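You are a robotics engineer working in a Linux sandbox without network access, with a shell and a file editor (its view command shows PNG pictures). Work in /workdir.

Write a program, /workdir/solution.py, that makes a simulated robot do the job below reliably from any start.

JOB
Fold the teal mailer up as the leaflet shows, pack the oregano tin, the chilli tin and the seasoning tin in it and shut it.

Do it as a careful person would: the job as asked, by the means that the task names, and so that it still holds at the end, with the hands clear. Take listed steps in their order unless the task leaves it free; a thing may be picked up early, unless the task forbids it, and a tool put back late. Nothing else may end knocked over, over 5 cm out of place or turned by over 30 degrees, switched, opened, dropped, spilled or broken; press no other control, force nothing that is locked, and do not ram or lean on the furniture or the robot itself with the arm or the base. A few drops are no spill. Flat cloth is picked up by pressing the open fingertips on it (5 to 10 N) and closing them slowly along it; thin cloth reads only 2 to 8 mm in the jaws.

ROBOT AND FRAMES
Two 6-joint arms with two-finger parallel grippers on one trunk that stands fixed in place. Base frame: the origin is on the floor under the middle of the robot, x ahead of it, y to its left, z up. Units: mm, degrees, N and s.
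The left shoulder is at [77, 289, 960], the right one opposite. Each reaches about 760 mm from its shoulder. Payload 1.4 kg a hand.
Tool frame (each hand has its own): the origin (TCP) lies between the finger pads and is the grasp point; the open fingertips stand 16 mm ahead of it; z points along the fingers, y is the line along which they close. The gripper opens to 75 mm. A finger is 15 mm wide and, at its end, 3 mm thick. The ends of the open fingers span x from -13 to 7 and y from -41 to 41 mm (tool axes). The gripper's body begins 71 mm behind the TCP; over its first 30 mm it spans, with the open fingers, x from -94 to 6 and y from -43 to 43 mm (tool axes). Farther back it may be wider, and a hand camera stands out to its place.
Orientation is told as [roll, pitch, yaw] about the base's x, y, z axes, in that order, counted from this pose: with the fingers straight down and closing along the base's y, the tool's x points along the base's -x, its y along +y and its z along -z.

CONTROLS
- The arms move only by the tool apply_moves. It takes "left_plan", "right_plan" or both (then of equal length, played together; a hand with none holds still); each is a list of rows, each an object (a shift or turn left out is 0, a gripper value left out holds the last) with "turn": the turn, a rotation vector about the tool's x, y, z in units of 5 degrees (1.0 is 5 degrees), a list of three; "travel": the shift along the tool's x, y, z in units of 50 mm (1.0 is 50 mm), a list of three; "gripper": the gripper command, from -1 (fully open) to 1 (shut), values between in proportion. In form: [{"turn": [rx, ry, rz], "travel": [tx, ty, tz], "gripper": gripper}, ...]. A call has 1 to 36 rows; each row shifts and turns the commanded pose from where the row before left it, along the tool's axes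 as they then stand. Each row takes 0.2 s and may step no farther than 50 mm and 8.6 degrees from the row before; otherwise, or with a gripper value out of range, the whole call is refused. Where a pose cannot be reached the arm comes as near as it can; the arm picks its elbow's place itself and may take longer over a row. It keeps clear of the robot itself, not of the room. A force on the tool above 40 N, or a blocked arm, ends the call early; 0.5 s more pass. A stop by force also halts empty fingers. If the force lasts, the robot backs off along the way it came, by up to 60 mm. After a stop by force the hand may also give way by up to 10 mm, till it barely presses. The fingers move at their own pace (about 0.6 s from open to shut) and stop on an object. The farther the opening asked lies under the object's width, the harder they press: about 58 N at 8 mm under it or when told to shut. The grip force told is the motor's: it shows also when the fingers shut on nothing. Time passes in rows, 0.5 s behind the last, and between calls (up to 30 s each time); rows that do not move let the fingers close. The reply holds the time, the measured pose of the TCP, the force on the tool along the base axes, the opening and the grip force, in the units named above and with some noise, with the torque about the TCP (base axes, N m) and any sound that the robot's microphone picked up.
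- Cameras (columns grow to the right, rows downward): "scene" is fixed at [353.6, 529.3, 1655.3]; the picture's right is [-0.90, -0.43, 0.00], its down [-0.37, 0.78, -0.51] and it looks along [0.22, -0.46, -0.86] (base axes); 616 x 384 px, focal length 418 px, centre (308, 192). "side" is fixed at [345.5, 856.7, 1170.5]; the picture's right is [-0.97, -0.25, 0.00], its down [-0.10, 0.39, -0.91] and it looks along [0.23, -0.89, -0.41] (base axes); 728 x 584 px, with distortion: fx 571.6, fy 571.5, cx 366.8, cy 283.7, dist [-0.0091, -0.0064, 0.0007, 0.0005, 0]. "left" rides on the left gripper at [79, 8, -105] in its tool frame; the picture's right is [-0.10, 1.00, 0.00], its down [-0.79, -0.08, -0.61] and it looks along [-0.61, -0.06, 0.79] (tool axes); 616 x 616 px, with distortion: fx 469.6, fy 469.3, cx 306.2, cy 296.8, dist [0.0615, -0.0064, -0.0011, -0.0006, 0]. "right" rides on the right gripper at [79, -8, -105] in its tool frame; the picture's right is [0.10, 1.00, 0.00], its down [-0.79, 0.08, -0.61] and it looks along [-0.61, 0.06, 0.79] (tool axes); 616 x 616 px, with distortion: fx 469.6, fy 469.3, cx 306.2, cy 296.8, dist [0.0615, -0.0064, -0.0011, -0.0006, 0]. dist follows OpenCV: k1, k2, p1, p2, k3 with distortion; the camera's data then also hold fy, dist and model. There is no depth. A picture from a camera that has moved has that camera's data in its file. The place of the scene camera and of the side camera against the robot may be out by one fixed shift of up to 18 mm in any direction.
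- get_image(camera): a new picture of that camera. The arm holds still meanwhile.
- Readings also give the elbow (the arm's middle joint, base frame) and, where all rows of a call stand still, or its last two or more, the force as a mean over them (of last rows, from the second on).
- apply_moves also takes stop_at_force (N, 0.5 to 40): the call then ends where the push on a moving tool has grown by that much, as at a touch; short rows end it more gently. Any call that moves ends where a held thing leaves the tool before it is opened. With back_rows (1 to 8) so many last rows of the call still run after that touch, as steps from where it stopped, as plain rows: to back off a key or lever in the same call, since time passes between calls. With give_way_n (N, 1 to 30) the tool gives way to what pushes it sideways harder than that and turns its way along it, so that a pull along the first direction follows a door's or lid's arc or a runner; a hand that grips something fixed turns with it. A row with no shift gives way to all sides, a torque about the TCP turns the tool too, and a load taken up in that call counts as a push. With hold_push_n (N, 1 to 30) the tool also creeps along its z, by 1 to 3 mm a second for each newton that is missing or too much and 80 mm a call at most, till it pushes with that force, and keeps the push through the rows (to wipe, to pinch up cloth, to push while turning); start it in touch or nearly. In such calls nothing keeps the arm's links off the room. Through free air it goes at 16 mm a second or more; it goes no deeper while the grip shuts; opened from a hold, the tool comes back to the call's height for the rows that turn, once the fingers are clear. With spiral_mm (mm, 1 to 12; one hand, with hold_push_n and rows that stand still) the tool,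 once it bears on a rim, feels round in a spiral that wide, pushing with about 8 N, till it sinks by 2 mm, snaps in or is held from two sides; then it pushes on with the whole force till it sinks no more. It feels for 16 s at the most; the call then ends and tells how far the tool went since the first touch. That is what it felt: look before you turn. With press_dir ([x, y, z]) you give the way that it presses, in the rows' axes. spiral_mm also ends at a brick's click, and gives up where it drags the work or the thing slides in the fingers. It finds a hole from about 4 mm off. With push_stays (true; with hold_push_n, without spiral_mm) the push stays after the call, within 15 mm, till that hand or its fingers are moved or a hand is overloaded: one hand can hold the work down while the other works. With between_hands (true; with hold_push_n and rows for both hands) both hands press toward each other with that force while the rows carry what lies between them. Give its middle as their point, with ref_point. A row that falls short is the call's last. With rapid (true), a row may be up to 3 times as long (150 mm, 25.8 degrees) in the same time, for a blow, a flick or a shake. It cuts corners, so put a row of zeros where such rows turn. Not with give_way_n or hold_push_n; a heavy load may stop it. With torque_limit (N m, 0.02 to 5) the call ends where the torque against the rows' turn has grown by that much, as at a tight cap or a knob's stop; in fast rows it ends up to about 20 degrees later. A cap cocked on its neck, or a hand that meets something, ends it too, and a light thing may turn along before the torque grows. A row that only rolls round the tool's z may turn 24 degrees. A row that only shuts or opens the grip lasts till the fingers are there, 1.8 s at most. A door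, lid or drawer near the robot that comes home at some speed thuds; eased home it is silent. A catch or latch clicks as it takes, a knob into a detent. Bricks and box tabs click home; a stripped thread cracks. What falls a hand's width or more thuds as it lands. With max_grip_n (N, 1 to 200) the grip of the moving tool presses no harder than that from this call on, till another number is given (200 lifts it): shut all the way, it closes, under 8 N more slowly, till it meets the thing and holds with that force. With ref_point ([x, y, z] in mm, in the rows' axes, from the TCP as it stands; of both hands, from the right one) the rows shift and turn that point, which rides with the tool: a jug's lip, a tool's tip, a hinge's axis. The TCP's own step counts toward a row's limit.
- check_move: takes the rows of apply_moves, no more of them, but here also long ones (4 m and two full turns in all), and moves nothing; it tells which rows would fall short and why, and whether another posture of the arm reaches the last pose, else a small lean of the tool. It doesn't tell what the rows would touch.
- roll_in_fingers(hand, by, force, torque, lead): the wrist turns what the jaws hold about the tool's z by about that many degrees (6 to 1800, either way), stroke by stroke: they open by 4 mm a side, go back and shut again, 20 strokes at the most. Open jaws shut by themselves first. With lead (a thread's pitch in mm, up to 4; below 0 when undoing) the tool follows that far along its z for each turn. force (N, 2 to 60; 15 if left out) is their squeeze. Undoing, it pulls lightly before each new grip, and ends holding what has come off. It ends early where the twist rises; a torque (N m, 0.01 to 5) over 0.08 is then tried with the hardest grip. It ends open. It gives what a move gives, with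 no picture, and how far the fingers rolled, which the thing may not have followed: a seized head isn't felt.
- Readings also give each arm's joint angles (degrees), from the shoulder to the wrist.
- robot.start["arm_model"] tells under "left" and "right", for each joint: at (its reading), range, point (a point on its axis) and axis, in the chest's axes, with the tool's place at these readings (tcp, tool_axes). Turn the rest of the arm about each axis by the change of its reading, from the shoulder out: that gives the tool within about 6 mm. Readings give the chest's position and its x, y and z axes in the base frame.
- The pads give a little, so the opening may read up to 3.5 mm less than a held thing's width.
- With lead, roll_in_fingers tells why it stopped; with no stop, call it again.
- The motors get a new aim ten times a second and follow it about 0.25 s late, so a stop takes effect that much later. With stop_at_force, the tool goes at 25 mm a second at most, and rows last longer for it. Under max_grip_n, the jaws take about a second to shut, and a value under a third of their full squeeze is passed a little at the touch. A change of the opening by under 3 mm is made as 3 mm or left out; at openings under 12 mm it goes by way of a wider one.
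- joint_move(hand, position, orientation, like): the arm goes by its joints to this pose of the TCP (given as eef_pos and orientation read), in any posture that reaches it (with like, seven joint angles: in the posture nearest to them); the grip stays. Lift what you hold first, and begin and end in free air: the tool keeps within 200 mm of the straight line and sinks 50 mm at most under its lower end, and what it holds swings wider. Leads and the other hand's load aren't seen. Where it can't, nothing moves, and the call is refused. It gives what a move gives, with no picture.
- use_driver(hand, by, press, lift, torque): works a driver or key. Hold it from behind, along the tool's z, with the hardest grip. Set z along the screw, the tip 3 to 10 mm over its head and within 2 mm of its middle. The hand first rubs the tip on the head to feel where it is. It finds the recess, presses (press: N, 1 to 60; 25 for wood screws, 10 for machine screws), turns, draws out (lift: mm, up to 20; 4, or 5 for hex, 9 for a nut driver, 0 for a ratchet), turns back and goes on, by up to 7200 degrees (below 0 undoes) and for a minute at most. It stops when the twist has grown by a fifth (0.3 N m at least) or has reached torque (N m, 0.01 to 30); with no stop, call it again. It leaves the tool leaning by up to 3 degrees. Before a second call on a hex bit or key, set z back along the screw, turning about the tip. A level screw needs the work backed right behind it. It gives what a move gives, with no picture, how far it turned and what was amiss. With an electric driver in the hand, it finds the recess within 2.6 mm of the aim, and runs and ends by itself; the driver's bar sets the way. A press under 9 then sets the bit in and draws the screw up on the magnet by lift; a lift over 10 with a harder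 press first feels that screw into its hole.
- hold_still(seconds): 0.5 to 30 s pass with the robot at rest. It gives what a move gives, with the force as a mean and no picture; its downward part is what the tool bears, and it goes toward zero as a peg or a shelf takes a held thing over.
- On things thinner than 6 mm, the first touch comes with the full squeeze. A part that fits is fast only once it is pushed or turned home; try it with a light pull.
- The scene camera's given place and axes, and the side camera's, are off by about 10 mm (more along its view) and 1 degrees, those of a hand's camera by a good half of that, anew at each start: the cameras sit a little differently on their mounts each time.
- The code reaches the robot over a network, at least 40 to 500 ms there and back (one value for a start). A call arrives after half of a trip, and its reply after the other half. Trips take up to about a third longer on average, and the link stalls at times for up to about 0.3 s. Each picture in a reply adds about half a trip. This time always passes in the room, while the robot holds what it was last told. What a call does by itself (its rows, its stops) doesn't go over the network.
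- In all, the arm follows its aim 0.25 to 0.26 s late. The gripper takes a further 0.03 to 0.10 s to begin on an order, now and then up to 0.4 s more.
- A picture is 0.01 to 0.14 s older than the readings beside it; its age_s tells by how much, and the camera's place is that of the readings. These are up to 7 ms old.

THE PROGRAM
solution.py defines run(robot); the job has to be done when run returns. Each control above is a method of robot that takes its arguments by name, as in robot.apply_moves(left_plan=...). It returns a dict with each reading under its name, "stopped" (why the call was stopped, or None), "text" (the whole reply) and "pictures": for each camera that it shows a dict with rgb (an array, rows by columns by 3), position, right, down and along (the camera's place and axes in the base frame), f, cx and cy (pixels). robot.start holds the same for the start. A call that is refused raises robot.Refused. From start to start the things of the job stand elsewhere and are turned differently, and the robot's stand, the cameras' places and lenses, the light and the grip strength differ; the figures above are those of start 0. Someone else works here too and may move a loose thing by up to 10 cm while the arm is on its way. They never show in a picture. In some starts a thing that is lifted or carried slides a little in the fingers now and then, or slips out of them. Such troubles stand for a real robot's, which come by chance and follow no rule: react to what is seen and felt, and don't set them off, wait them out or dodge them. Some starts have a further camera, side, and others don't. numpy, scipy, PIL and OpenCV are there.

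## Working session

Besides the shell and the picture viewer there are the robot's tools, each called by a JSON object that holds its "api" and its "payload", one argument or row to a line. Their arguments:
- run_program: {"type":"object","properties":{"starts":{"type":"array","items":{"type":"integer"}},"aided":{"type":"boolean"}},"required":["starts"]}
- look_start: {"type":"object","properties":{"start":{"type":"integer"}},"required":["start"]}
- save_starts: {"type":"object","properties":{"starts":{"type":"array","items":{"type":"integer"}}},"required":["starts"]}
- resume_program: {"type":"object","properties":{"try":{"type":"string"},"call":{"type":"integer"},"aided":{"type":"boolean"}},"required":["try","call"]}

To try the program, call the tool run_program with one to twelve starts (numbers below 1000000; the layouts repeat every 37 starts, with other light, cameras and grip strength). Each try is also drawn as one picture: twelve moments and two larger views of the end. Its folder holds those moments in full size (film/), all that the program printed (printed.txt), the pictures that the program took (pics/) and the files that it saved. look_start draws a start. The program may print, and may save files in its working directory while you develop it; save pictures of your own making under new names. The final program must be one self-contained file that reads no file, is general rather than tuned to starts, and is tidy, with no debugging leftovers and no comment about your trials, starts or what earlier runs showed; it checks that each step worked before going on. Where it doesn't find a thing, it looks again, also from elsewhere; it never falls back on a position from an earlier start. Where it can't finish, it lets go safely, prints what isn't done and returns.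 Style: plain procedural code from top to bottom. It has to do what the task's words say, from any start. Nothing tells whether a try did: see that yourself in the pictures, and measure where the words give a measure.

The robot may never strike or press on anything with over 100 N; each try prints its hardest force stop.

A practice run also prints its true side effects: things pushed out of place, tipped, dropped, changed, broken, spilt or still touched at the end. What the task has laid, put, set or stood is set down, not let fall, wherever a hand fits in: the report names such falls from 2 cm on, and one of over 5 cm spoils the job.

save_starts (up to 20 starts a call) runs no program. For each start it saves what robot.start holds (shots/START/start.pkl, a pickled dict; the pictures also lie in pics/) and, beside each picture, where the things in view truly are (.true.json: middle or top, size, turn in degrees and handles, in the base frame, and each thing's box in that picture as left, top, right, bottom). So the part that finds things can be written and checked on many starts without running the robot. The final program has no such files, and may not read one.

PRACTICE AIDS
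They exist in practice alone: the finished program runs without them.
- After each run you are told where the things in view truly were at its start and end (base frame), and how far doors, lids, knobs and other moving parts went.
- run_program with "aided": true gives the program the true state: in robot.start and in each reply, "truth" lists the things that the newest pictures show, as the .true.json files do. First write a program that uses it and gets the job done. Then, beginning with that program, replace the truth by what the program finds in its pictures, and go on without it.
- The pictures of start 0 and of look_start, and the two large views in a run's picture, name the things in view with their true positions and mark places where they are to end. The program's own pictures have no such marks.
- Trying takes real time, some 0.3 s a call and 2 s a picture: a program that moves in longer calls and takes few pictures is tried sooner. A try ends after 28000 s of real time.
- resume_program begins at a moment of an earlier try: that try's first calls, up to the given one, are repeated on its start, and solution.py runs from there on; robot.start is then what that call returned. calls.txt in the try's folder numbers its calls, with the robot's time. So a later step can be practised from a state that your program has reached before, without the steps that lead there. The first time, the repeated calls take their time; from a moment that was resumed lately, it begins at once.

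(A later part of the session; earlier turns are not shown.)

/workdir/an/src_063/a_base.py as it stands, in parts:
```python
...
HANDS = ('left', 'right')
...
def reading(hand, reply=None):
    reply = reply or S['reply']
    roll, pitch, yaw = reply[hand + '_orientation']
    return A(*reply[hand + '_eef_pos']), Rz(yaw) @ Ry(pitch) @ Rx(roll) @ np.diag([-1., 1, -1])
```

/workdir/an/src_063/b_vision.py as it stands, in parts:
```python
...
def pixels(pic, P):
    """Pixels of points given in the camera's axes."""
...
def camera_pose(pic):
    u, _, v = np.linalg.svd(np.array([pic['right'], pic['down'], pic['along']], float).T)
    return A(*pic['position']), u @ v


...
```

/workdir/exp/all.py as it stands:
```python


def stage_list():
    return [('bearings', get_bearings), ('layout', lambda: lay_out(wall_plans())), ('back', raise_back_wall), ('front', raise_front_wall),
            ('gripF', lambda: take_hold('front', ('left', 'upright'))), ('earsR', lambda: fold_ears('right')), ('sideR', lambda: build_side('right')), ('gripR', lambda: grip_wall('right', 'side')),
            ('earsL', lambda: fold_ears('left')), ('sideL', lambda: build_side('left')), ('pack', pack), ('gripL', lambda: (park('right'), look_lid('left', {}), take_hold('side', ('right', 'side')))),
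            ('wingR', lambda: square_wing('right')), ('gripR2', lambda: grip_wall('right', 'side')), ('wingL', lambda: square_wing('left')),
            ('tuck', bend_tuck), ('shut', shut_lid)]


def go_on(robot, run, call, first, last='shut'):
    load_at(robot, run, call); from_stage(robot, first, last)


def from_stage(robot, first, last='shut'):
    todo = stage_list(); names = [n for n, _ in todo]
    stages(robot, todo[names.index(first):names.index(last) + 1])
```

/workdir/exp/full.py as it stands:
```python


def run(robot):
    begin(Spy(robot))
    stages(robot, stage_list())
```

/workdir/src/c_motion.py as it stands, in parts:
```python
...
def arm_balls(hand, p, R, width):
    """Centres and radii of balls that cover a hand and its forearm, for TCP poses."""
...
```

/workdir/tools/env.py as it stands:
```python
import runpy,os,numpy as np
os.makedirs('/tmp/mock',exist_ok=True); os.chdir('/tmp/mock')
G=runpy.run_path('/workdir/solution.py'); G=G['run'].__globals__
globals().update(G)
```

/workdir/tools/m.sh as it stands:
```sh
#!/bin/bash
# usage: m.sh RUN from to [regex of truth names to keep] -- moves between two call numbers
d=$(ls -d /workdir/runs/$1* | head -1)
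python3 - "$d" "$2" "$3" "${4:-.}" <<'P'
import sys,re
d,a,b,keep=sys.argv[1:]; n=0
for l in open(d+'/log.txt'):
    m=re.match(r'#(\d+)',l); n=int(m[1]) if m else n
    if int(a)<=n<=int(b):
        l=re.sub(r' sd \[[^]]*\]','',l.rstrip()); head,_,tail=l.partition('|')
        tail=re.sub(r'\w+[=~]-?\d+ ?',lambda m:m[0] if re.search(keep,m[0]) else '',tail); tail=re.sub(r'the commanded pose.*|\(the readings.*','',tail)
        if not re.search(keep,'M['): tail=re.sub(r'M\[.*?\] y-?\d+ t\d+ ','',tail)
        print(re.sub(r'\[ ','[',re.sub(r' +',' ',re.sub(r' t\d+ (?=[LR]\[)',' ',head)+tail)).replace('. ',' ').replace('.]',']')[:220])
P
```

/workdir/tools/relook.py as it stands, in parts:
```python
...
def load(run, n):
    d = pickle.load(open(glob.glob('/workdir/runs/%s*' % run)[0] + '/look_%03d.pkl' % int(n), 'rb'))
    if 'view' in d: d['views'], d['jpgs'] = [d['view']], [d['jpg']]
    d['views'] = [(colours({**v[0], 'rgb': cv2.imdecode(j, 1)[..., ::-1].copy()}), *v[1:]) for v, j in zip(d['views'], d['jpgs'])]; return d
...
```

View /workdir/runs/064_start10/film.png

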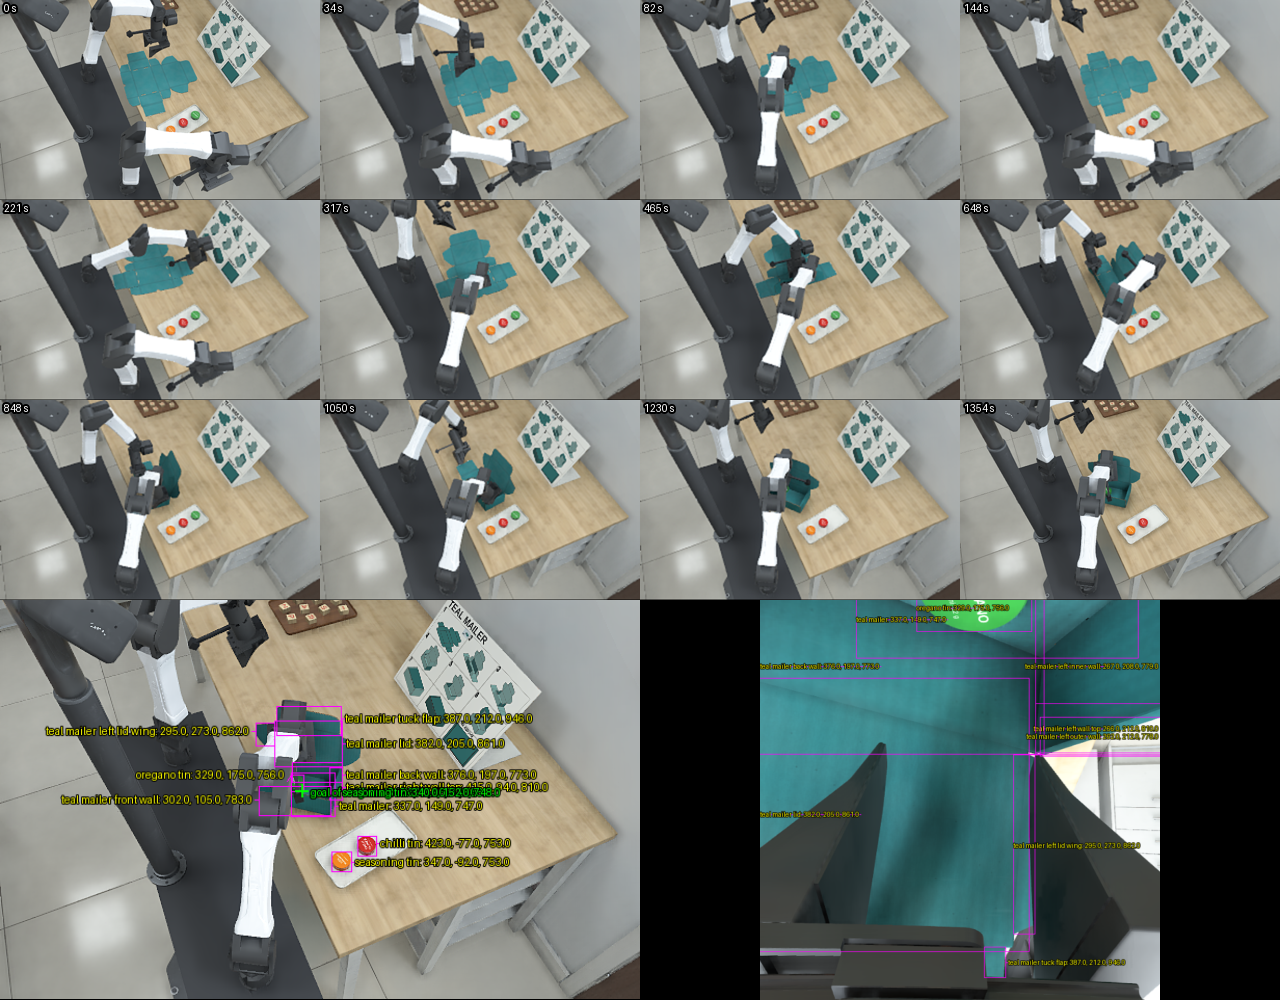

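```bash
cd /workdir && python3 - <<'P'
exec(open('/workdir/tools/env.py').read())
import glob
out=[]
for n in (0,3):
    st=pickle.load(open(f'/workdir/shots/{n}/start.pkl','rb'))
    if 'side' not in st['pictures']: continue
    pic=st['pictures']['side']; eye,axes=camera_pose(pic)
    im=cv2.resize(np.ascontiguousarray(pic['rgb'][...,::-1]),None,fx=2,fy=2,interpolation=cv2.INTER_CUBIC)
    for hand in HANDS:
        p,R=reading(hand,st); b,r=arm_balls(hand,p,R,75)
        P=(b-eye)@axes; uv=pixels(pic,P)*2
        for (u,v),rr,z in zip(uv,r,P[:,2]): cv2.circle(im,(int(u),int(v)),int(2*rr*571/z),(0,0,255),1)
    out.append(im[:800,300:1456])
cv2.imwrite('view/a.png',out[0])
P
```

```text
(no output)
```

View /workdir/view/a.png

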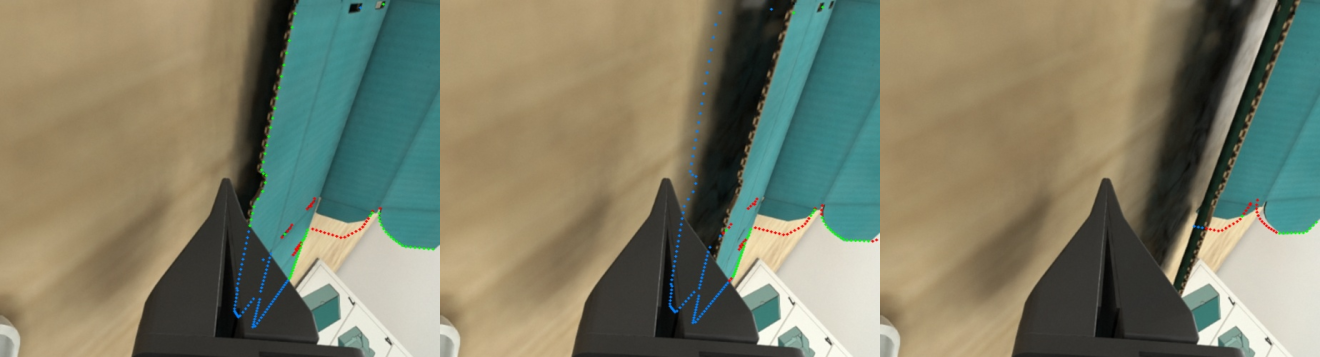

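```bash
cd /workdir && cat tools/env.py; cat > an/wrist.py <<'P'
exec(open('/workdir/tools/env.py').read())
st=pickle.load(open('/workdir/shots/0/start.pkl','rb'))
pic=st['pictures']['side']; eye,axes=camera_pose(pic)
im=cv2.resize(np.ascontiguousarray(pic['rgb'][...,::-1]),None,fx=2,fy=2,interpolation=cv2.INTER_CUBIC)
for hand in HANDS[:1]:
    p,R=reading(hand,st); b,r=arm_balls(hand,p,R,75)
    P=(b-eye)@axes; uv=pixels(pic,P)*2
    for (u,v),rr,z in zip(uv,r,P[:,2]): cv2.circle(im,(int(u),int(v)),int(2*rr*571/z),(0,0,255),1)
cv2.imwrite('/workdir/view/a.png',im[:700,400:1456])
P
python3 an/wrist.py
```

```text
import runpy,os,numpy as np
os.makedirs('/tmp/mock',exist_ok=True); os.chdir('/tmp/mock')
G=runpy.run_path('/workdir/solution.py'); G=G['run'].__globals__
globals().update(G)
```

View /workdir/view/a.png

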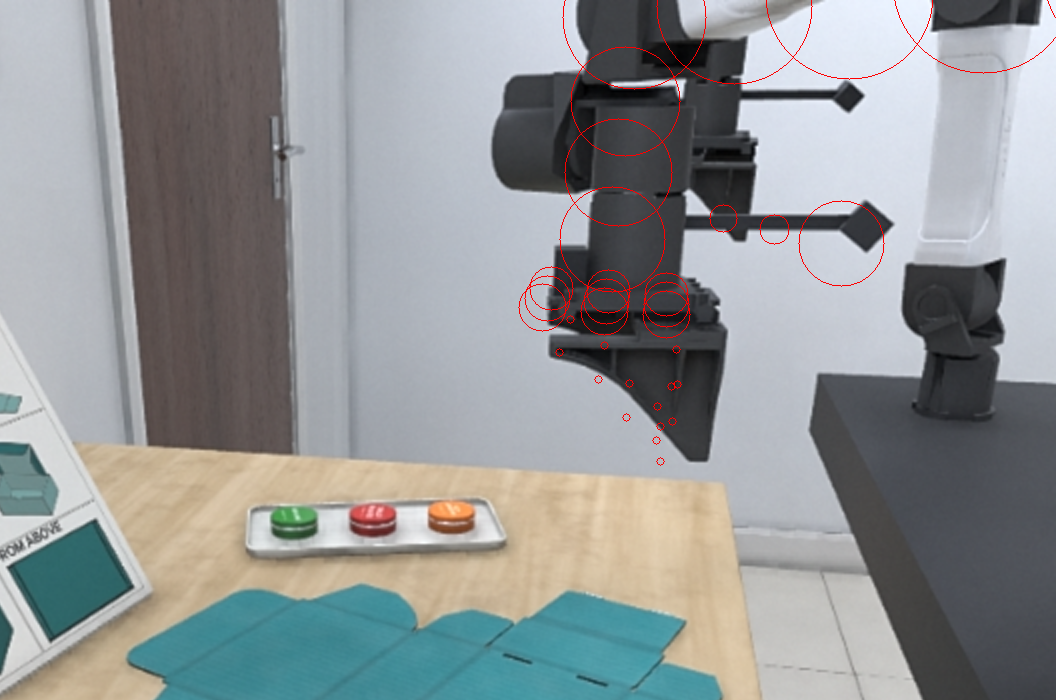

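```bash
cd /workdir && cat src/d_place.py
```

```text
# ---------------------------------------------------------------- moving the mailer about

CELL = 5.
GRID = A(500, 80), 600
CELLS = GRID[0] + np.dstack(np.meshgrid(*[np.arange(-GRID[1], GRID[1] + 1, CELL)] * 2))


def room_at(points, low=True):
    """How far points are, seen from above, from anything on the table or, where they are not low, from anything tall."""
    index = np.int32(np.clip(np.round((points[..., :2] - GRID[0] + GRID[1]) / CELL), 0, len(CELLS) - 1))
    return S['room'][np.where(low, 0, 1), index[..., 1], index[..., 0]]


def set_room(taken, tall):
    depth = lambda layer: cv2.distanceTransform(np.uint8(layer), cv2.DIST_L2, 5) * CELL
    S['room'] = np.array([depth(~layer) - depth(layer) for layer in (taken, tall)])


def map_room(views):
    """Maps the table's near edge and what stands on the table: all that has not the colour of the table round the blank."""
    outline = cKDTree(placed(S['place'], np.concatenate(list(FACES.values())))).query(CELLS)[0]
    bare = seen = 0
    for own in views.values():
        tints, clear = [], []
        for pic, eye, axes, _ in own:
            rgb = cv2.GaussianBlur(np.float32(pic['rgb']), (0, 0), 1.5) + 1
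            laid = lambda layer: top_view(pic, eye, axes, layer, *GRID, CELL, TABLE)
            tints.append(laid(np.log(rgb[..., ::2] / rgb[..., 1:2])))
            clear.append((laid(1 - pic['robot']) > .99) & (np.linalg.norm(CELLS - eye[:2], axis=-1) < 2.2 * (eye[2] - TABLE)))
        tints, clear = np.array(tints), np.array(clear)
        table = np.median(tints[clear & (outline > 15) & (outline < 60) & (CELLS[..., 0] > S['place'][0])], 0)
        bare = bare + (clear & (np.linalg.norm(tints - table, axis=-1) < .55 * np.linalg.norm(table))).sum(0)
        seen = seen + clear.sum(0)
    free = bare > .4 * seen
    x, known = CELLS[0, :, 0], (seen > 0) & (outline > 15) & (abs(CELLS[..., 1] - 150) < 400)
    S['edge'] = x[(x < S['place'][0]) & ((free & known).sum(0) < .5 * known.sum(0) + 2)].max()
    taken = cv2.morphologyEx(np.uint8(~free & (outline > 15) & (x > S['edge'] + 15)), cv2.MORPH_OPEN, np.ones((4, 4), np.uint8)) > 0
    tall = taken & (x > S['place'][0] + 120)
    taken |= x < 100
    for spot in S['tins'].values():
        tall &= np.linalg.norm(CELLS - spot, axis=-1) > 100
    set_room(taken, tall)


def placed(places, points):
    """Where points of the mailer's frame lie on the table for each of many places."""
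    c, s = cos(places[..., 2:]), sin(places[..., 2:])
    return np.stack([places[..., :1] + c * points[..., 0] - s * points[..., 1], places[..., 1:2] + s * points[..., 0] + c * points[..., 1]], -1)


def card_points(angles, every=3):
    """Points along the rims of all panels, in the mailer's frame."""
    return np.concatenate([EDGES[name][0][::every] @ R.T + t for name, (R, t) in panel_poses(angles).items()])


def room_for(places, points):
    """How much room the mailer has at each of many places, to other things and to the table's edge."""
    return np.minimum(room_at(placed(places, points), points[:, 2] < 35).min(-1), places[..., 0] - S['edge'] - 60)


def reach(hand, places, plan):
    """The least room to its limits that a hand has along waypoints, for each of many places of the mailer."""
    c, s, zero = cos(places[:, 2]), sin(places[:, 2]), np.zeros(len(places))
    F = np.stack([c, -s, zero, s, c, zero, zero, zero, zero + 1], -1).reshape(-1, 3, 3)
    least = np.inf
    for w in plan:
        p, R = np.c_[places[:, :2], zero + TABLE] + F @ (w['point'] - w['axes'] @ w['at']), F @ w['axes']
        points = p[:, None] + np.r_[HAND_POINTS, [w['at']]] @ np.swapaxes(R, 1, 2)
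        room = room_at(points, points[..., 2] < TABLE + 35).min(-1)
        least = np.minimum(least, np.minimum(margin(hand, p, R), room))
    return least


PLACES = np.stack(np.meshgrid(np.arange(260, 581, 15.), np.arange(0, 381, 15.), np.arange(-130, 25, 7.)), -1).reshape(-1, 3)


def fitness(places, plans):
    """The least room that the mailer and the hands with these waypoints have, for each of many places."""
    return np.min([room_for(places, card_points(S['angles'], 5))] + [reach(hand, places, plan) for hand, plan in plans.items()], 0)


def apart(places, goal):
    return np.hypot(*(places[..., :2] - goal[:2]).T).T + 2.2 * abs(wrap(places[..., 2] - goal[2]))


def pushes():
    """Pushes on the flat blank's rim: the point, its outward normal, and the blank's places on the way, in its own frame."""
    points, normals, cut = (np.concatenate([EDGES[name][k][1::3] for name in PANELS]) for k in range(3))
    outlines = [np.float32(panel[3]) for panel in PANELS.values()]
    outside = lambda p: -max(cv2.pointPolygonTest(outline, tuple(p), True) for outline in outlines)
    centre, radius = A(0, 48), 160.
    found = []
    for point, normal in zip(points[cut, :2], normals[cut, :2]):
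        if outside(point + 24 * normal) > 22 and all(abs(outside(point + 8 * normal + s * normal[::-1] * (1, -1)) - 8) < 1.5 for s in (-9, 9)):
            for slant in (-25, 0, 25):
                force, arm = -Rz(slant)[:2, :2] @ normal, point - centre
                spin = (arm[0] * force[1] - arm[1] * force[0]) / radius ** 2 + 1e-7
                speed = np.linalg.norm(force + spin * A(-arm[1], arm[0]))
                pivot = centre + A(-force[1], force[0]) / spin
                yaws = np.degrees(spin / speed) * np.arange(0, 201, 20.)
                found.append((point, normal, np.array([[*(pivot - Rz(yaw)[:2, :2] @ pivot), yaw] for yaw in yaws])))
    return map(np.array, zip(*found))


def pushing_pose(hand, places, point, normal, side, off=4., height=0.):
    """The TCP poses with the shut fingers' flat side at a point of the rim, leaning along the rim where the reach needs it."""
    level = lambda xy: np.concatenate([xy, 0 * xy[..., :1]], -1)
    tip = level(placed(places, (point + off * normal)[..., None, :])[..., 0, :]) + (TABLE + height) * Z
    out = level(placed(places * (0, 0, 1), normal[..., None, :])[..., 0, :])
    along, arm = np.cross(Z, out), level((tip - shoulder(hand))[..., :2])
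    far = np.clip((np.linalg.norm(arm, axis=-1, keepdims=True) - 420) / 250, 0, .35)
    R = tool_axes(-Z - .12 * out + far * along * (along * unit(arm)).sum(-1, keepdims=True), side * along)
    return tip - R @ TIP, R


def best_push(goal):
    """The first of up to three pushes that bring the flat blank nearest to a place."""
    points, normals, ways = pushes()
    rim = card_points({}, 4)
    least = min(8, room_for(S['place'], rim))
    beam, best = [(S['place'], None, 0.)], (apart(S['place'], goal), None)
    for depth in range(3):
        ends = []
        for place, first, spent in beam:
            places = np.dstack([placed(place, ways[..., :2].reshape(-1, 2)).reshape(*ways.shape[:2], 2), place[2] + ways[..., 2]])
            fine = room_for(places, rim) >= least
            for hand, side in ((h, s) for h in HANDS for s in (1, -1)):
                p, R = pushing_pose(hand, places, points[:, None], normals[:, None], side, 10.)
                able = fine & (room_at(p) > 25) & (p[..., 0] > S['edge'] + 8) & (margin(hand, p, R) > 6)
                costs = np.where(np.minimum.accumulate(able, 1), apart(places, goal), np.inf)
                costs = costs[:, 1:] + spent + 12 + .6 * np.arange(len(ways[0]) - 1)
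                for k in np.argsort(costs, None)[:100]:
                    i, j = np.unravel_index(k, costs.shape)
                    ends.append((costs[i, j], places[i, j + 1], first or (hand, points[i], normals[i], side, places[i, :j + 2]), spent + 12 + .6 * j))
        beam = []
        for cost, place, first, spent in sorted(ends, key=lambda end: end[0]):
            if cost < best[0]:
                best = cost, first
            if np.isfinite(cost) and len(beam) < 14 and all(apart(place, other[0]) > 45 for other in beam):
                beam.append((place, first, spent))
    return best[1]


def push(hand, point, normal, side, way):
    """Pushes the flat blank by its rim with the shut fingertips, which slide lightly on the table."""
    def pose(place, off, height, press=0., drag=0.):
        force = -press * Z - drag * Rz(place[2]) @ A(*normal, 0)
        return (*bearing(hand, *pushing_pose(hand, place, point, normal, side, off, height), force), SHUT)

    fly(hand, *pose(way[0], 12, 50)[:2], SHUT)
    move({hand: [pose(way[0], 12, 8), (*pose(way[0], 12, 0, 2), 3)] + [(*pose(place, 3, 0, 2, 2), 2) for place in way]
          + [(*pose(way[-1], 12, 3), 3), pose(way[-1], 18, 60)]})
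    S['place'] = way[-1]


def find_blank():
    """Finds the flat blank in all cameras, and then more exactly from above."""
    _, x, y, yaw = match_blank([snap(camera) for camera in ('scene', 'left', 'right')], (420, 120), 300, np.arange(-180, 180, 5), 8.)
    S['place'] = A(x, y, yaw)
    beyond = CELLS[..., 0] > placed(S['place'], card_points({}))[:, 0].max() - 15
    set_room(beyond, beyond)
    park('right', SHUT)
    fly('left', A(min(x, 400) - 20, y, TABLE + 200), tool_axes(lean(X, 5), -X), SHUT)
    view = (*snap('left')[:3], (12., 3.))
    _, x, y, yaw = match_blank([view], S['place'][:2], 100, yaw + np.arange(-16, 17, 2), 4.)
    fit = fit_mailer([view], A(x, y, yaw), {})
    S['place'] = fit['place']
    LOG('blank', S['place'], fit['good'], fit['seen'], truth_line())
    return fit['good'] > max(60, .6 * fit['seen'])


def see_blank(hand='left'):
    inspect(hand, A(0, 50, 0), Rz(-S['place'][2]) @ A(.25, 0, -1), slack=(15., 6.), distance=400.)


def level_out(hands):
    """Turns and shifts the picture of the room so that these arms' feet are, on the whole, where they ought to be."""
    yaw = np.mean([S['error'][hand][23] for hand in hands])
    feet = {hand: Rz(-yaw) @ (shoulder(hand) + S['error'][hand][18:21]) - shoulder(hand) for hand in hands}
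    shift = np.mean(list(feet.values()), 0) * (1, 1, 0)
    for hand in hands:
        S['error'][hand][18:24] = *(feet[hand] - shift), *turn_of(Rz(-yaw) @ turn(S['error'][hand][21:24]))
    S['place'] = A(*(Rz(-yaw) @ mailer_frame()[0] - shift)[:2], S['place'][2] - yaw)
    return True


def get_bearings():
    """Calibrates both arms on the blank, anew if it was moved meanwhile, and maps the table and the tins."""
    for _ in range(4):
        S['error'] = {hand: ERROR_MEAN.copy() for hand in HANDS}
        if find_blank() and calibrate('left') and level_out(['left']) and park('left') and calibrate('right') and level_out(HANDS):
            park('right')
            place = S['place']
            see_blank()
            if apart(S['place'], place) < 7:
                break
        park('left')
    else:
        raise GiveUp('the blank is not found')
    for hand, spots in (('left', ((580, 130), (560, 450), (300, 450))), ('right', ((300, -150), (450, -280), (600, -130)))):
        for spot in spots:
            survey(hand, A(*spot, TABLE), A((spot[0] - 280) / 600, 0, -1), 400.)
            S['pictures'][hand].append(snap(hand)[0])
        park(hand)
    views = {hand: [hand_view(hand, pic) for pic in S['pictures'].pop(hand)] for hand in HANDS}
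    for name in TINS:
        spot, score = max((match_tin(view, name, A(500, -180), 300) for view in views['right'][-3:]), key=lambda match: match[1])
        LOG(name, spot, '%.2f' % score, DBG['T'].get(name, {}).get('centre'))
        if score > .24:
            S['tins'][name] = spot
    map_room(views); DRAW(views)


def lay_out(plans):
    """Pushes the flat blank to a place where the hands can follow these waypoints."""
    scores = fitness(PLACES, plans)
    goal = PLACES[np.argmax(np.minimum(scores, 24) - .015 * apart(PLACES, S['place']))]
    LOG('goal', goal, 'best %.1f' % scores.max(), 'edge', S['edge'])
    for attempt in range(18):
        see_blank()
        LOG('at', S['place'], '%.1f' % fitness(S['place'][None], plans)[0])
        if fitness(S['place'][None], plans)[0] > min(10, scores.max() - 4) - attempt / 3:
            return
        stroke = best_push(goal)
        if stroke is None:
            return
        LOG('push', stroke[0], stroke[1], stroke[2], stroke[3], stroke[4][-1], len(stroke[4]))
        if stroke[0] == 'right':
            park('left')
        push(*stroke)
        if stroke[0] == 'right':
            park('right')
```

```bash
cd /workdir && tools/m.sh 064_start13 497 512 'M' | grep -v '^ aim' | cut -c1-150; grep 'OK ' runs/064_start15/log.txt | cut -c1-18 | tr '\n' ' '; tools/m.sh 064_start15 262 300 '^back|outR|topR|inR|feR|beR|lid|M' | sed 's/L\[[^]]*\] F\[[^]]*\] w[0-9.]*//' | cut -c1-190
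```

```text
#497 R[44.9 10.4 8 ] F[1 0 0] w46.1 M[252 165 741] y-92 t0 
#498 R[44.3 12.9 8.4] F[1 -2 -0] w57.0 M[252 165 741] y-92 t0 
#499 R[45.6 9.5 86.9] F[-2 4 -1] w57.0 M[249 164 741] y-94 t0 
#500 tin seasoning tin [400.4 5.6] 0.49 true [392.0, 4.0, 749.0]
#501 R[45.5 9.6 86.5] F[1 -0 -2] w57.0 M[249 164 741] y-94 t0 
OK pack #501 198s wait 2053 cpu 161
STATE pack call 501
===== gripL
#502 R[429 -155.1 181.1] F[-2 -1 -3] w57.0 M[249 164 741] y-94 t0 
 fly left size 45 lack 0 ends [5.5 37.3] ['survey', 'inspect', 'look_lid']
#503 L[-120.5 -46.9 275.6] F[-1 -1 -1] w0.0 M[249 164 741] y-94 t0 
#505 L[-70 22.7 286.8] F[1 3 2] w0.0 M[249 164 741] y-94 t0 
#506 look 192/225 m427 [-134.2 -101.4 -13.3] back=90(1.9) lid=-15(1.9) M[249 164 741] y-94 t0 
 fly right size 45 lack 0 ends [5.5 -98.7] ['hover', 'grip_wall', 'take_hold']
#507 R[97.8 -21.2 98.8] F[4 -0 -1] w40.0 M[249 164 741] y-94 t0 
#508 look 15/38 m557 [1.2 0.1 -0.1] M[249 164 741] y-94 t0 
#509 R[96.7 -21.4 69.5] F[0 1 1] w40.0 M[249 164 741] y-94 t0 right hand out of reach, approached as far as the arm can: row 4 (row 4: the arm would m
#510 R[96.7 -21.5 69.5] F[1 1 1] w40.0 M[249 164 741] y-94 t0 right hand out of reach, approached as far as the arm can: row 1 (row 1: the arm would m
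#511 R[121.8 12.8 181.7] F[-0 0 -4] w0.0 M[249 162 741] y-93 t0 
OK bearings #72 17 OK layout #96 103s OK back #140 235s  OK front #173 120s OK gripF #189 92s  OK earsR #243 365s #262 R[136.9 -30.2 196.8] F[3 -6 -2] w0.0 M[370 119 742] y-95 t0 back=70 beR~84 feR=93 lid~-18 outR~33
#264 R[99.4 14.2 205.5] F[4 -5 -0] w0.0 M[370 119 742] y-95 t0 back=70 beR=84 feR=93 lid~-18 outR~33
#265 look 279/335 m378 [0.5 -1.8 0.2] back=67(0.7) lid=-13(1.2) outer R=31(0.9) top R=3(4.1) inner R=3(4.2) front ear R=92(0.9) M[370 119 742] y-95 t0 back=70 beR=84 feR=93 lid~-18 outR~33
make_way right 0 [366.3 122.4 -94.3] 14.0 right_back_wall
#266  M[370 119 742] y-95 t0 back=70 beR=84 feR=93 lid~-18 outR~33
#267 R[174.1 148.2 95.6] F[-0 -3 1] w0.0 M[370 119 742] y-95 t0 back=70 beR=84 feR~93 lid~-18 outR~33
#268  R[178.9 124.5 113.8] F[-1 -1 -0] w0.0 M[369 118 742] y-95 t0 back=84 beR=84 feR~93 lid~-18 outR~33
#269 R[138.4 -16.6 181.5] F[0 1 -3] w0.0 M[369 118 742] y-95 t0 back=84 beR~84 feR~93 lid~-18 outR~33
#271 R[101.6 15.8 205.7] F[5 -9 -3] w0.0 M[369 118 742] y-95 t0 back=84 beR~84 feR~93 lid=-13 outR~33
#272 look 173/329 m427 [0.3 -0.9 -0.2] back=82(0.6) lid=-11(1.0) M[369 118 742] y-95 t0 back=84 beR~84 feR~93 lid=-13 outR~33
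#273 R[105.5 -59.4 219.6] F[4 -3 -2] w0.0 M[369 118 742] y-95 t0 back=84 beR~84 feR=93 lid=-13 outR~33
#274 look 173/367 m427 [2.9 -1.4 0.1] back=83(0.5) lid=-11(1.0) M[369 118 742] y-95 t0 back=84 beR~84 feR=93 lid=-13 outR~33
#275 R[107.8 -60.7 255.1] F[5 -5 -4] w0.0 M[369 118 742] y-95 t0 back=84 beR=84 feR=93 lid=-13 outR~33
#276 look 242/472 m439 [4.3 -1.6 -0.6] back=85(0.8) lid=-15(1.7) M[369 118 742] y-95 t0 back=84 beR=84 feR=93 lid=-13 outR~33
#277 R[183.9 53.7 277.4] F[0 7 2] w0.0 M[369 118 742] y-95 t0 back=84 beR~84 feR=93 lid=-13 outR~33
#278 look 255/415 m300 [-0.1 -0 -0.6] back=83(0.5) lid=-12(0.8) M[369 118 742] y-95 t0 back=84 beR~84 feR=93 lid=-13 outR~33
make_way right 0 [366.3 122.4 -94.8] 14.0 right_back_wall
#279  M[369 118 742] y-95 t0 back=84 beR~84 feR=93 lid=-13 outR~33
#280 R[175.1 120.1 121.2] F[1 -5 1] w0.0 M[369 118 742] y-95 t0 back=84 beR=84 feR~93 lid~-13 outR~33
#281  R[178.3 123.2 114.4] F[-1 3 -2] w0.0 M[369 118 742] y-95 t0 back=86 beR=84 feR~93 lid~-13 outR~33
#282 R[140.3 -17.9 177.9] F[-1 2 -2] w0.0 M[369 118 742] y-95 t0 back=86 beR~84 feR~93 outR~33
#284 R[102 17 205.5] F[3 -4 -1] w0.0 M[369 118 742] y-95 t0 back=86 beR~84 feR~93 outR~33
#285 look 163/326 m462 [0.6 -0.8 0.2] back=84(0.7) lid=3(1.0) M[369 118 742] y-95 t0 back=86 beR~84 feR~93 outR~33
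#286 R[104.6 -59.5 220.5] F[-5 5 3] w0.0 M[369 118 742] y-95 t0 back=86 beR~84 feR=93 outR~33
#287 look 161/352 m473 [3.2 -0.4 -0.1] back=93(1.9) lid=-11(3.0) M[369 118 742] y-95 t0 back=86 beR~84 feR=93 outR~33
#288 R[108.7 -61.3 255.9] F[0 -1 -3] w0.0 M[369 118 742] y-95 t0 back=86 beR~84 feR=93 outR~33
#289 look 244/465 m464 [4.1 0.1 -0.3] back=89(0.8) lid=-4(1.3) M[369 118 742] y-95 t0 back=86 beR~84 feR=93 outR~33
#290 R[185.7 55.1 276.5] F[-1 1 2] w0.0 M[369 118 742] y-95 t0 back=86 beR~84 feR=93 outR~33
#291 look 201/370 m360 [2.9 0.7 -0.4] back=94(1.9) lid=-13(2.9) M[369 118 742] y-95 t0 back=86 beR~84 feR=93 outR~33
FAILED sideR GiveUp('the mailer does not look as it should')
```

```bash
cd /workdir; wc -l src/*.py exp/all.py exp/full.py; cat src/a_base.py
```

```text
   171 src/a_base.py
   319 src/b_vision.py
   406 src/c_motion.py
   234 src/d_place.py
   194 src/e_fold.py
   303 src/f_sides.py
   122 src/g_tins.py
   208 src/h_lid.py
   115 src/x_debug.py
    17 exp/all.py
     5 exp/full.py
  2094 total
"""Folds a roll-end mailer from its flat blank, packs three tins into it and shuts it.

Lengths are in mm and angles in degrees.  The mailer's frame has its origin on the table under the middle of the
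floor, X to the right side wall and Y to the lid.
"""
import cv2
import numpy as np
from scipy.ndimage import map_coordinates
from scipy.optimize import least_squares
from scipy.spatial import cKDTree

HANDS = ('left', 'right')
SIDE = {'left': 1, 'right': -1}
OTHER = {'left': 'right', 'right': 'left'}
OPEN, SHUT = -1., 1.
S = {}


class GiveUp(Exception):
    """A step did not work and cannot be repeated."""


# ---------------------------------------------------------------- geometry

def A(*values):
    return np.array(values, float)


X, Y, Z = np.eye(3)


def unit(v):
    return np.array(v, float) / np.linalg.norm(v, axis=-1, keepdims=True)


def sin(angle):
    return np.sin(np.radians(angle))


def cos(angle):
    return np.cos(np.radians(angle))


def atan(y, x):
    return np.degrees(np.arctan2(y, x))


def wrap(angle):
    return (angle + 180) % 360 - 180


def turn(vector):
    """The rotation matrix of a rotation vector."""
    return cv2.Rodrigues(np.radians(np.array(vector, float)))[0]


def turn_of(R):
    """The rotation vector of a rotation matrix."""
    axis = A(R[2, 1] - R[1, 2], R[0, 2] - R[2, 0], R[1, 0] - R[0, 1]) / 2
    size = np.linalg.norm(axis)
    return axis / max(size, 1e-12) * atan(size, (np.trace(R) - 1) / 2)


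def Rx(angle):
    return turn([angle, 0, 0])


def Ry(angle):
    return turn([0, angle, 0])


def Rz(angle):
    return turn([0, 0, angle])


def tool_axes(fingers, camera):
    """The tool's axes with the fingers pointing one way and the camera as far as can be toward another."""
    z = unit(fingers)
    x = unit(camera - z * (camera * z).sum(-1, keepdims=True))
    return np.stack([x, np.cross(z, x), z], -1)


def lean(toward, angle):
    """Straight down, tipped by an angle toward a level direction."""
    return -Z * cos(angle) + unit(toward) * sin(angle)


# ---------------------------------------------------------------- the arms

JOINT_RANGE = np.array([[-148, 173], [-88, 118], [2, 175], [-88, 88], [2, 178], [-118, 118]], float)
FLANGE = np.array([[0., 0, 1], [0, 1, 0], [-1, 0, 0]])
WRIST_TO_TCP = A(44, 0, 166.3)
TIP = A(.5, 0, 16)
STIFFNESS = A(80, 80, 80, 12, 15, 15)
MASSES = A(1.4, 1., .45, .4, .7)
# What may be off in an arm: its joints' zeros, gains and sag, its foot's shift and tilt, its camera's shift and tilt.
ERROR_MEAN = np.r_[np.zeros(12), 0, .04, .08, .5, .5, .1, np.zeros(12)]
ERROR_SIZE = np.r_[.4, .6, .6, 3, 2, 2, [.012] * 6, .01, .05, .1, .4, .6, .2, 25, 25, 15, .6, .8, 4, 9, 7, 9, .7, .7, .7]


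def shoulder(hand):
    return A(60, 300 * SIDE[hand], 960)


def forward(hand, q):
    """The TCP's pose at these joint angles, and a point and the axis of each joint."""
    s = SIDE[hand]
    R = Rz(-s * q[0])
    points = [shoulder(hand), shoulder(hand) + 20 * R[:, 0]]
    for angle, link in ((q[1], (0, 0, 264)), (q[2] - 90, (245, 0, 60)), (q[3], (74, 0, 0))):
        R = R @ Ry(angle)
        points.append(points[-1] + R @ link)
    T = R @ Rz(s * (q[4] - 90)) @ Rx(-s * q[5]) @ FLANGE
    axes = [-s * Z, R[:, 1], R[:, 1], R[:, 1], s * R[:, 2], -s * T[:, 2]]
    return points[-1] + T @ WRIST_TO_TCP, T, np.array(points + points[-1:]), np.array(axes)


def inverse(hand, p, R):
    """The joint angles of TCP poses, and how far they stay from the arm's limits."""
    s = SIDE[hand]
    w, U = p - R @ WRIST_TO_TCP - shoulder(hand), R @ FLANGE.T
    pan = atan(w[..., 1], w[..., 0])
    ahead = cos(pan) * U[..., 0, 0] + sin(pan) * U[..., 1, 0]
    across = cos(pan)[..., None] * U[..., 1, :] - sin(pan)[..., None] * U[..., 0, :]
    acos = lambda c: np.degrees(np.arccos(np.clip(c, -1, 1)))
    yaw, pitch, roll = 90 - acos(across[..., 0]), atan(-U[..., 2, 0], ahead), atan(-across[..., 2], across[..., 1])
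    out, up = np.hypot(w[..., 0], w[..., 1]) - 20 - 74 * cos(pitch), w[..., 2] + 74 * sin(pitch)
    upper, fore, span = 264., np.hypot(245, 60), np.hypot(out, up)
    lift = atan(out, up) - acos((upper ** 2 + span ** 2 - fore ** 2) / (2 * upper * span))
    elbow = acos((span ** 2 - upper ** 2 - fore ** 2) / (2 * upper * fore)) + atan(60, 245)
    q = np.stack([-s * pan, lift, elbow, pitch - lift - elbow + 90, 90 + s * yaw, -s * roll], -1)
    return q, np.minimum(np.minimum(q - JOINT_RANGE[:, 0], JOINT_RANGE[:, 1] - q).min(-1), (upper + fore - span) / 2)


def posture(hand, p, R):
    """The joint angles of a TCP pose and the torques that gravity puts on the joints there."""
    q = inverse(hand, p, R)[0]
    _, T, points, axes = forward(hand, q)
    centres = np.array([(points[1] + points[2]) / 2, (points[2] + points[3]) / 2, points[3], points[4], points[4] + T @ (5, 0, 60)])
    moments = [MASSES[k:] @ (centres[k:] - point) for k, point in zip((0, 0, 1, 2, 4, 4), points)]
    return q, np.cross(axes, moments)[:, 2] * 9.81e-3


def erring_pose(hand, q, torques, error):
    """Where an arm with these errors truly holds its TCP."""
    p, R = forward(hand, q + error[:6] + error[6:12] * (q - (30, 30, 100, 30, 90, 0)) - error[12:18] * torques)[:2]
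    tilt = turn(error[21:24])
    return shoulder(hand) + error[18:21] + tilt @ (p - shoulder(hand)), tilt @ R


def true_pose(hand, p, R):
    """Where the TCP truly is when it reads p and R."""
    q, torques = posture(hand, p, R)
    p0, R0 = forward(hand, q)[:2]
    p1, R1 = erring_pose(hand, q, torques, S['error'][hand])
    return p + p1 - p0, R1 @ R0.T @ R


def reading_for(hand, p, R):
    """What the TCP has to read in order to be at p and R."""
    aim, axes = p, R
    for _ in range(3):
        got, got_axes = true_pose(hand, aim, axes)
        aim, axes = aim + p - got, R @ got_axes.T @ axes
    return aim, axes


def reading(hand, reply=None):
    reply = reply or S['reply']
    roll, pitch, yaw = reply[hand + '_orientation']
    return A(*reply[hand + '_eef_pos']), Rz(yaw) @ Ry(pitch) @ Rx(roll) @ np.diag([-1., 1, -1])
```

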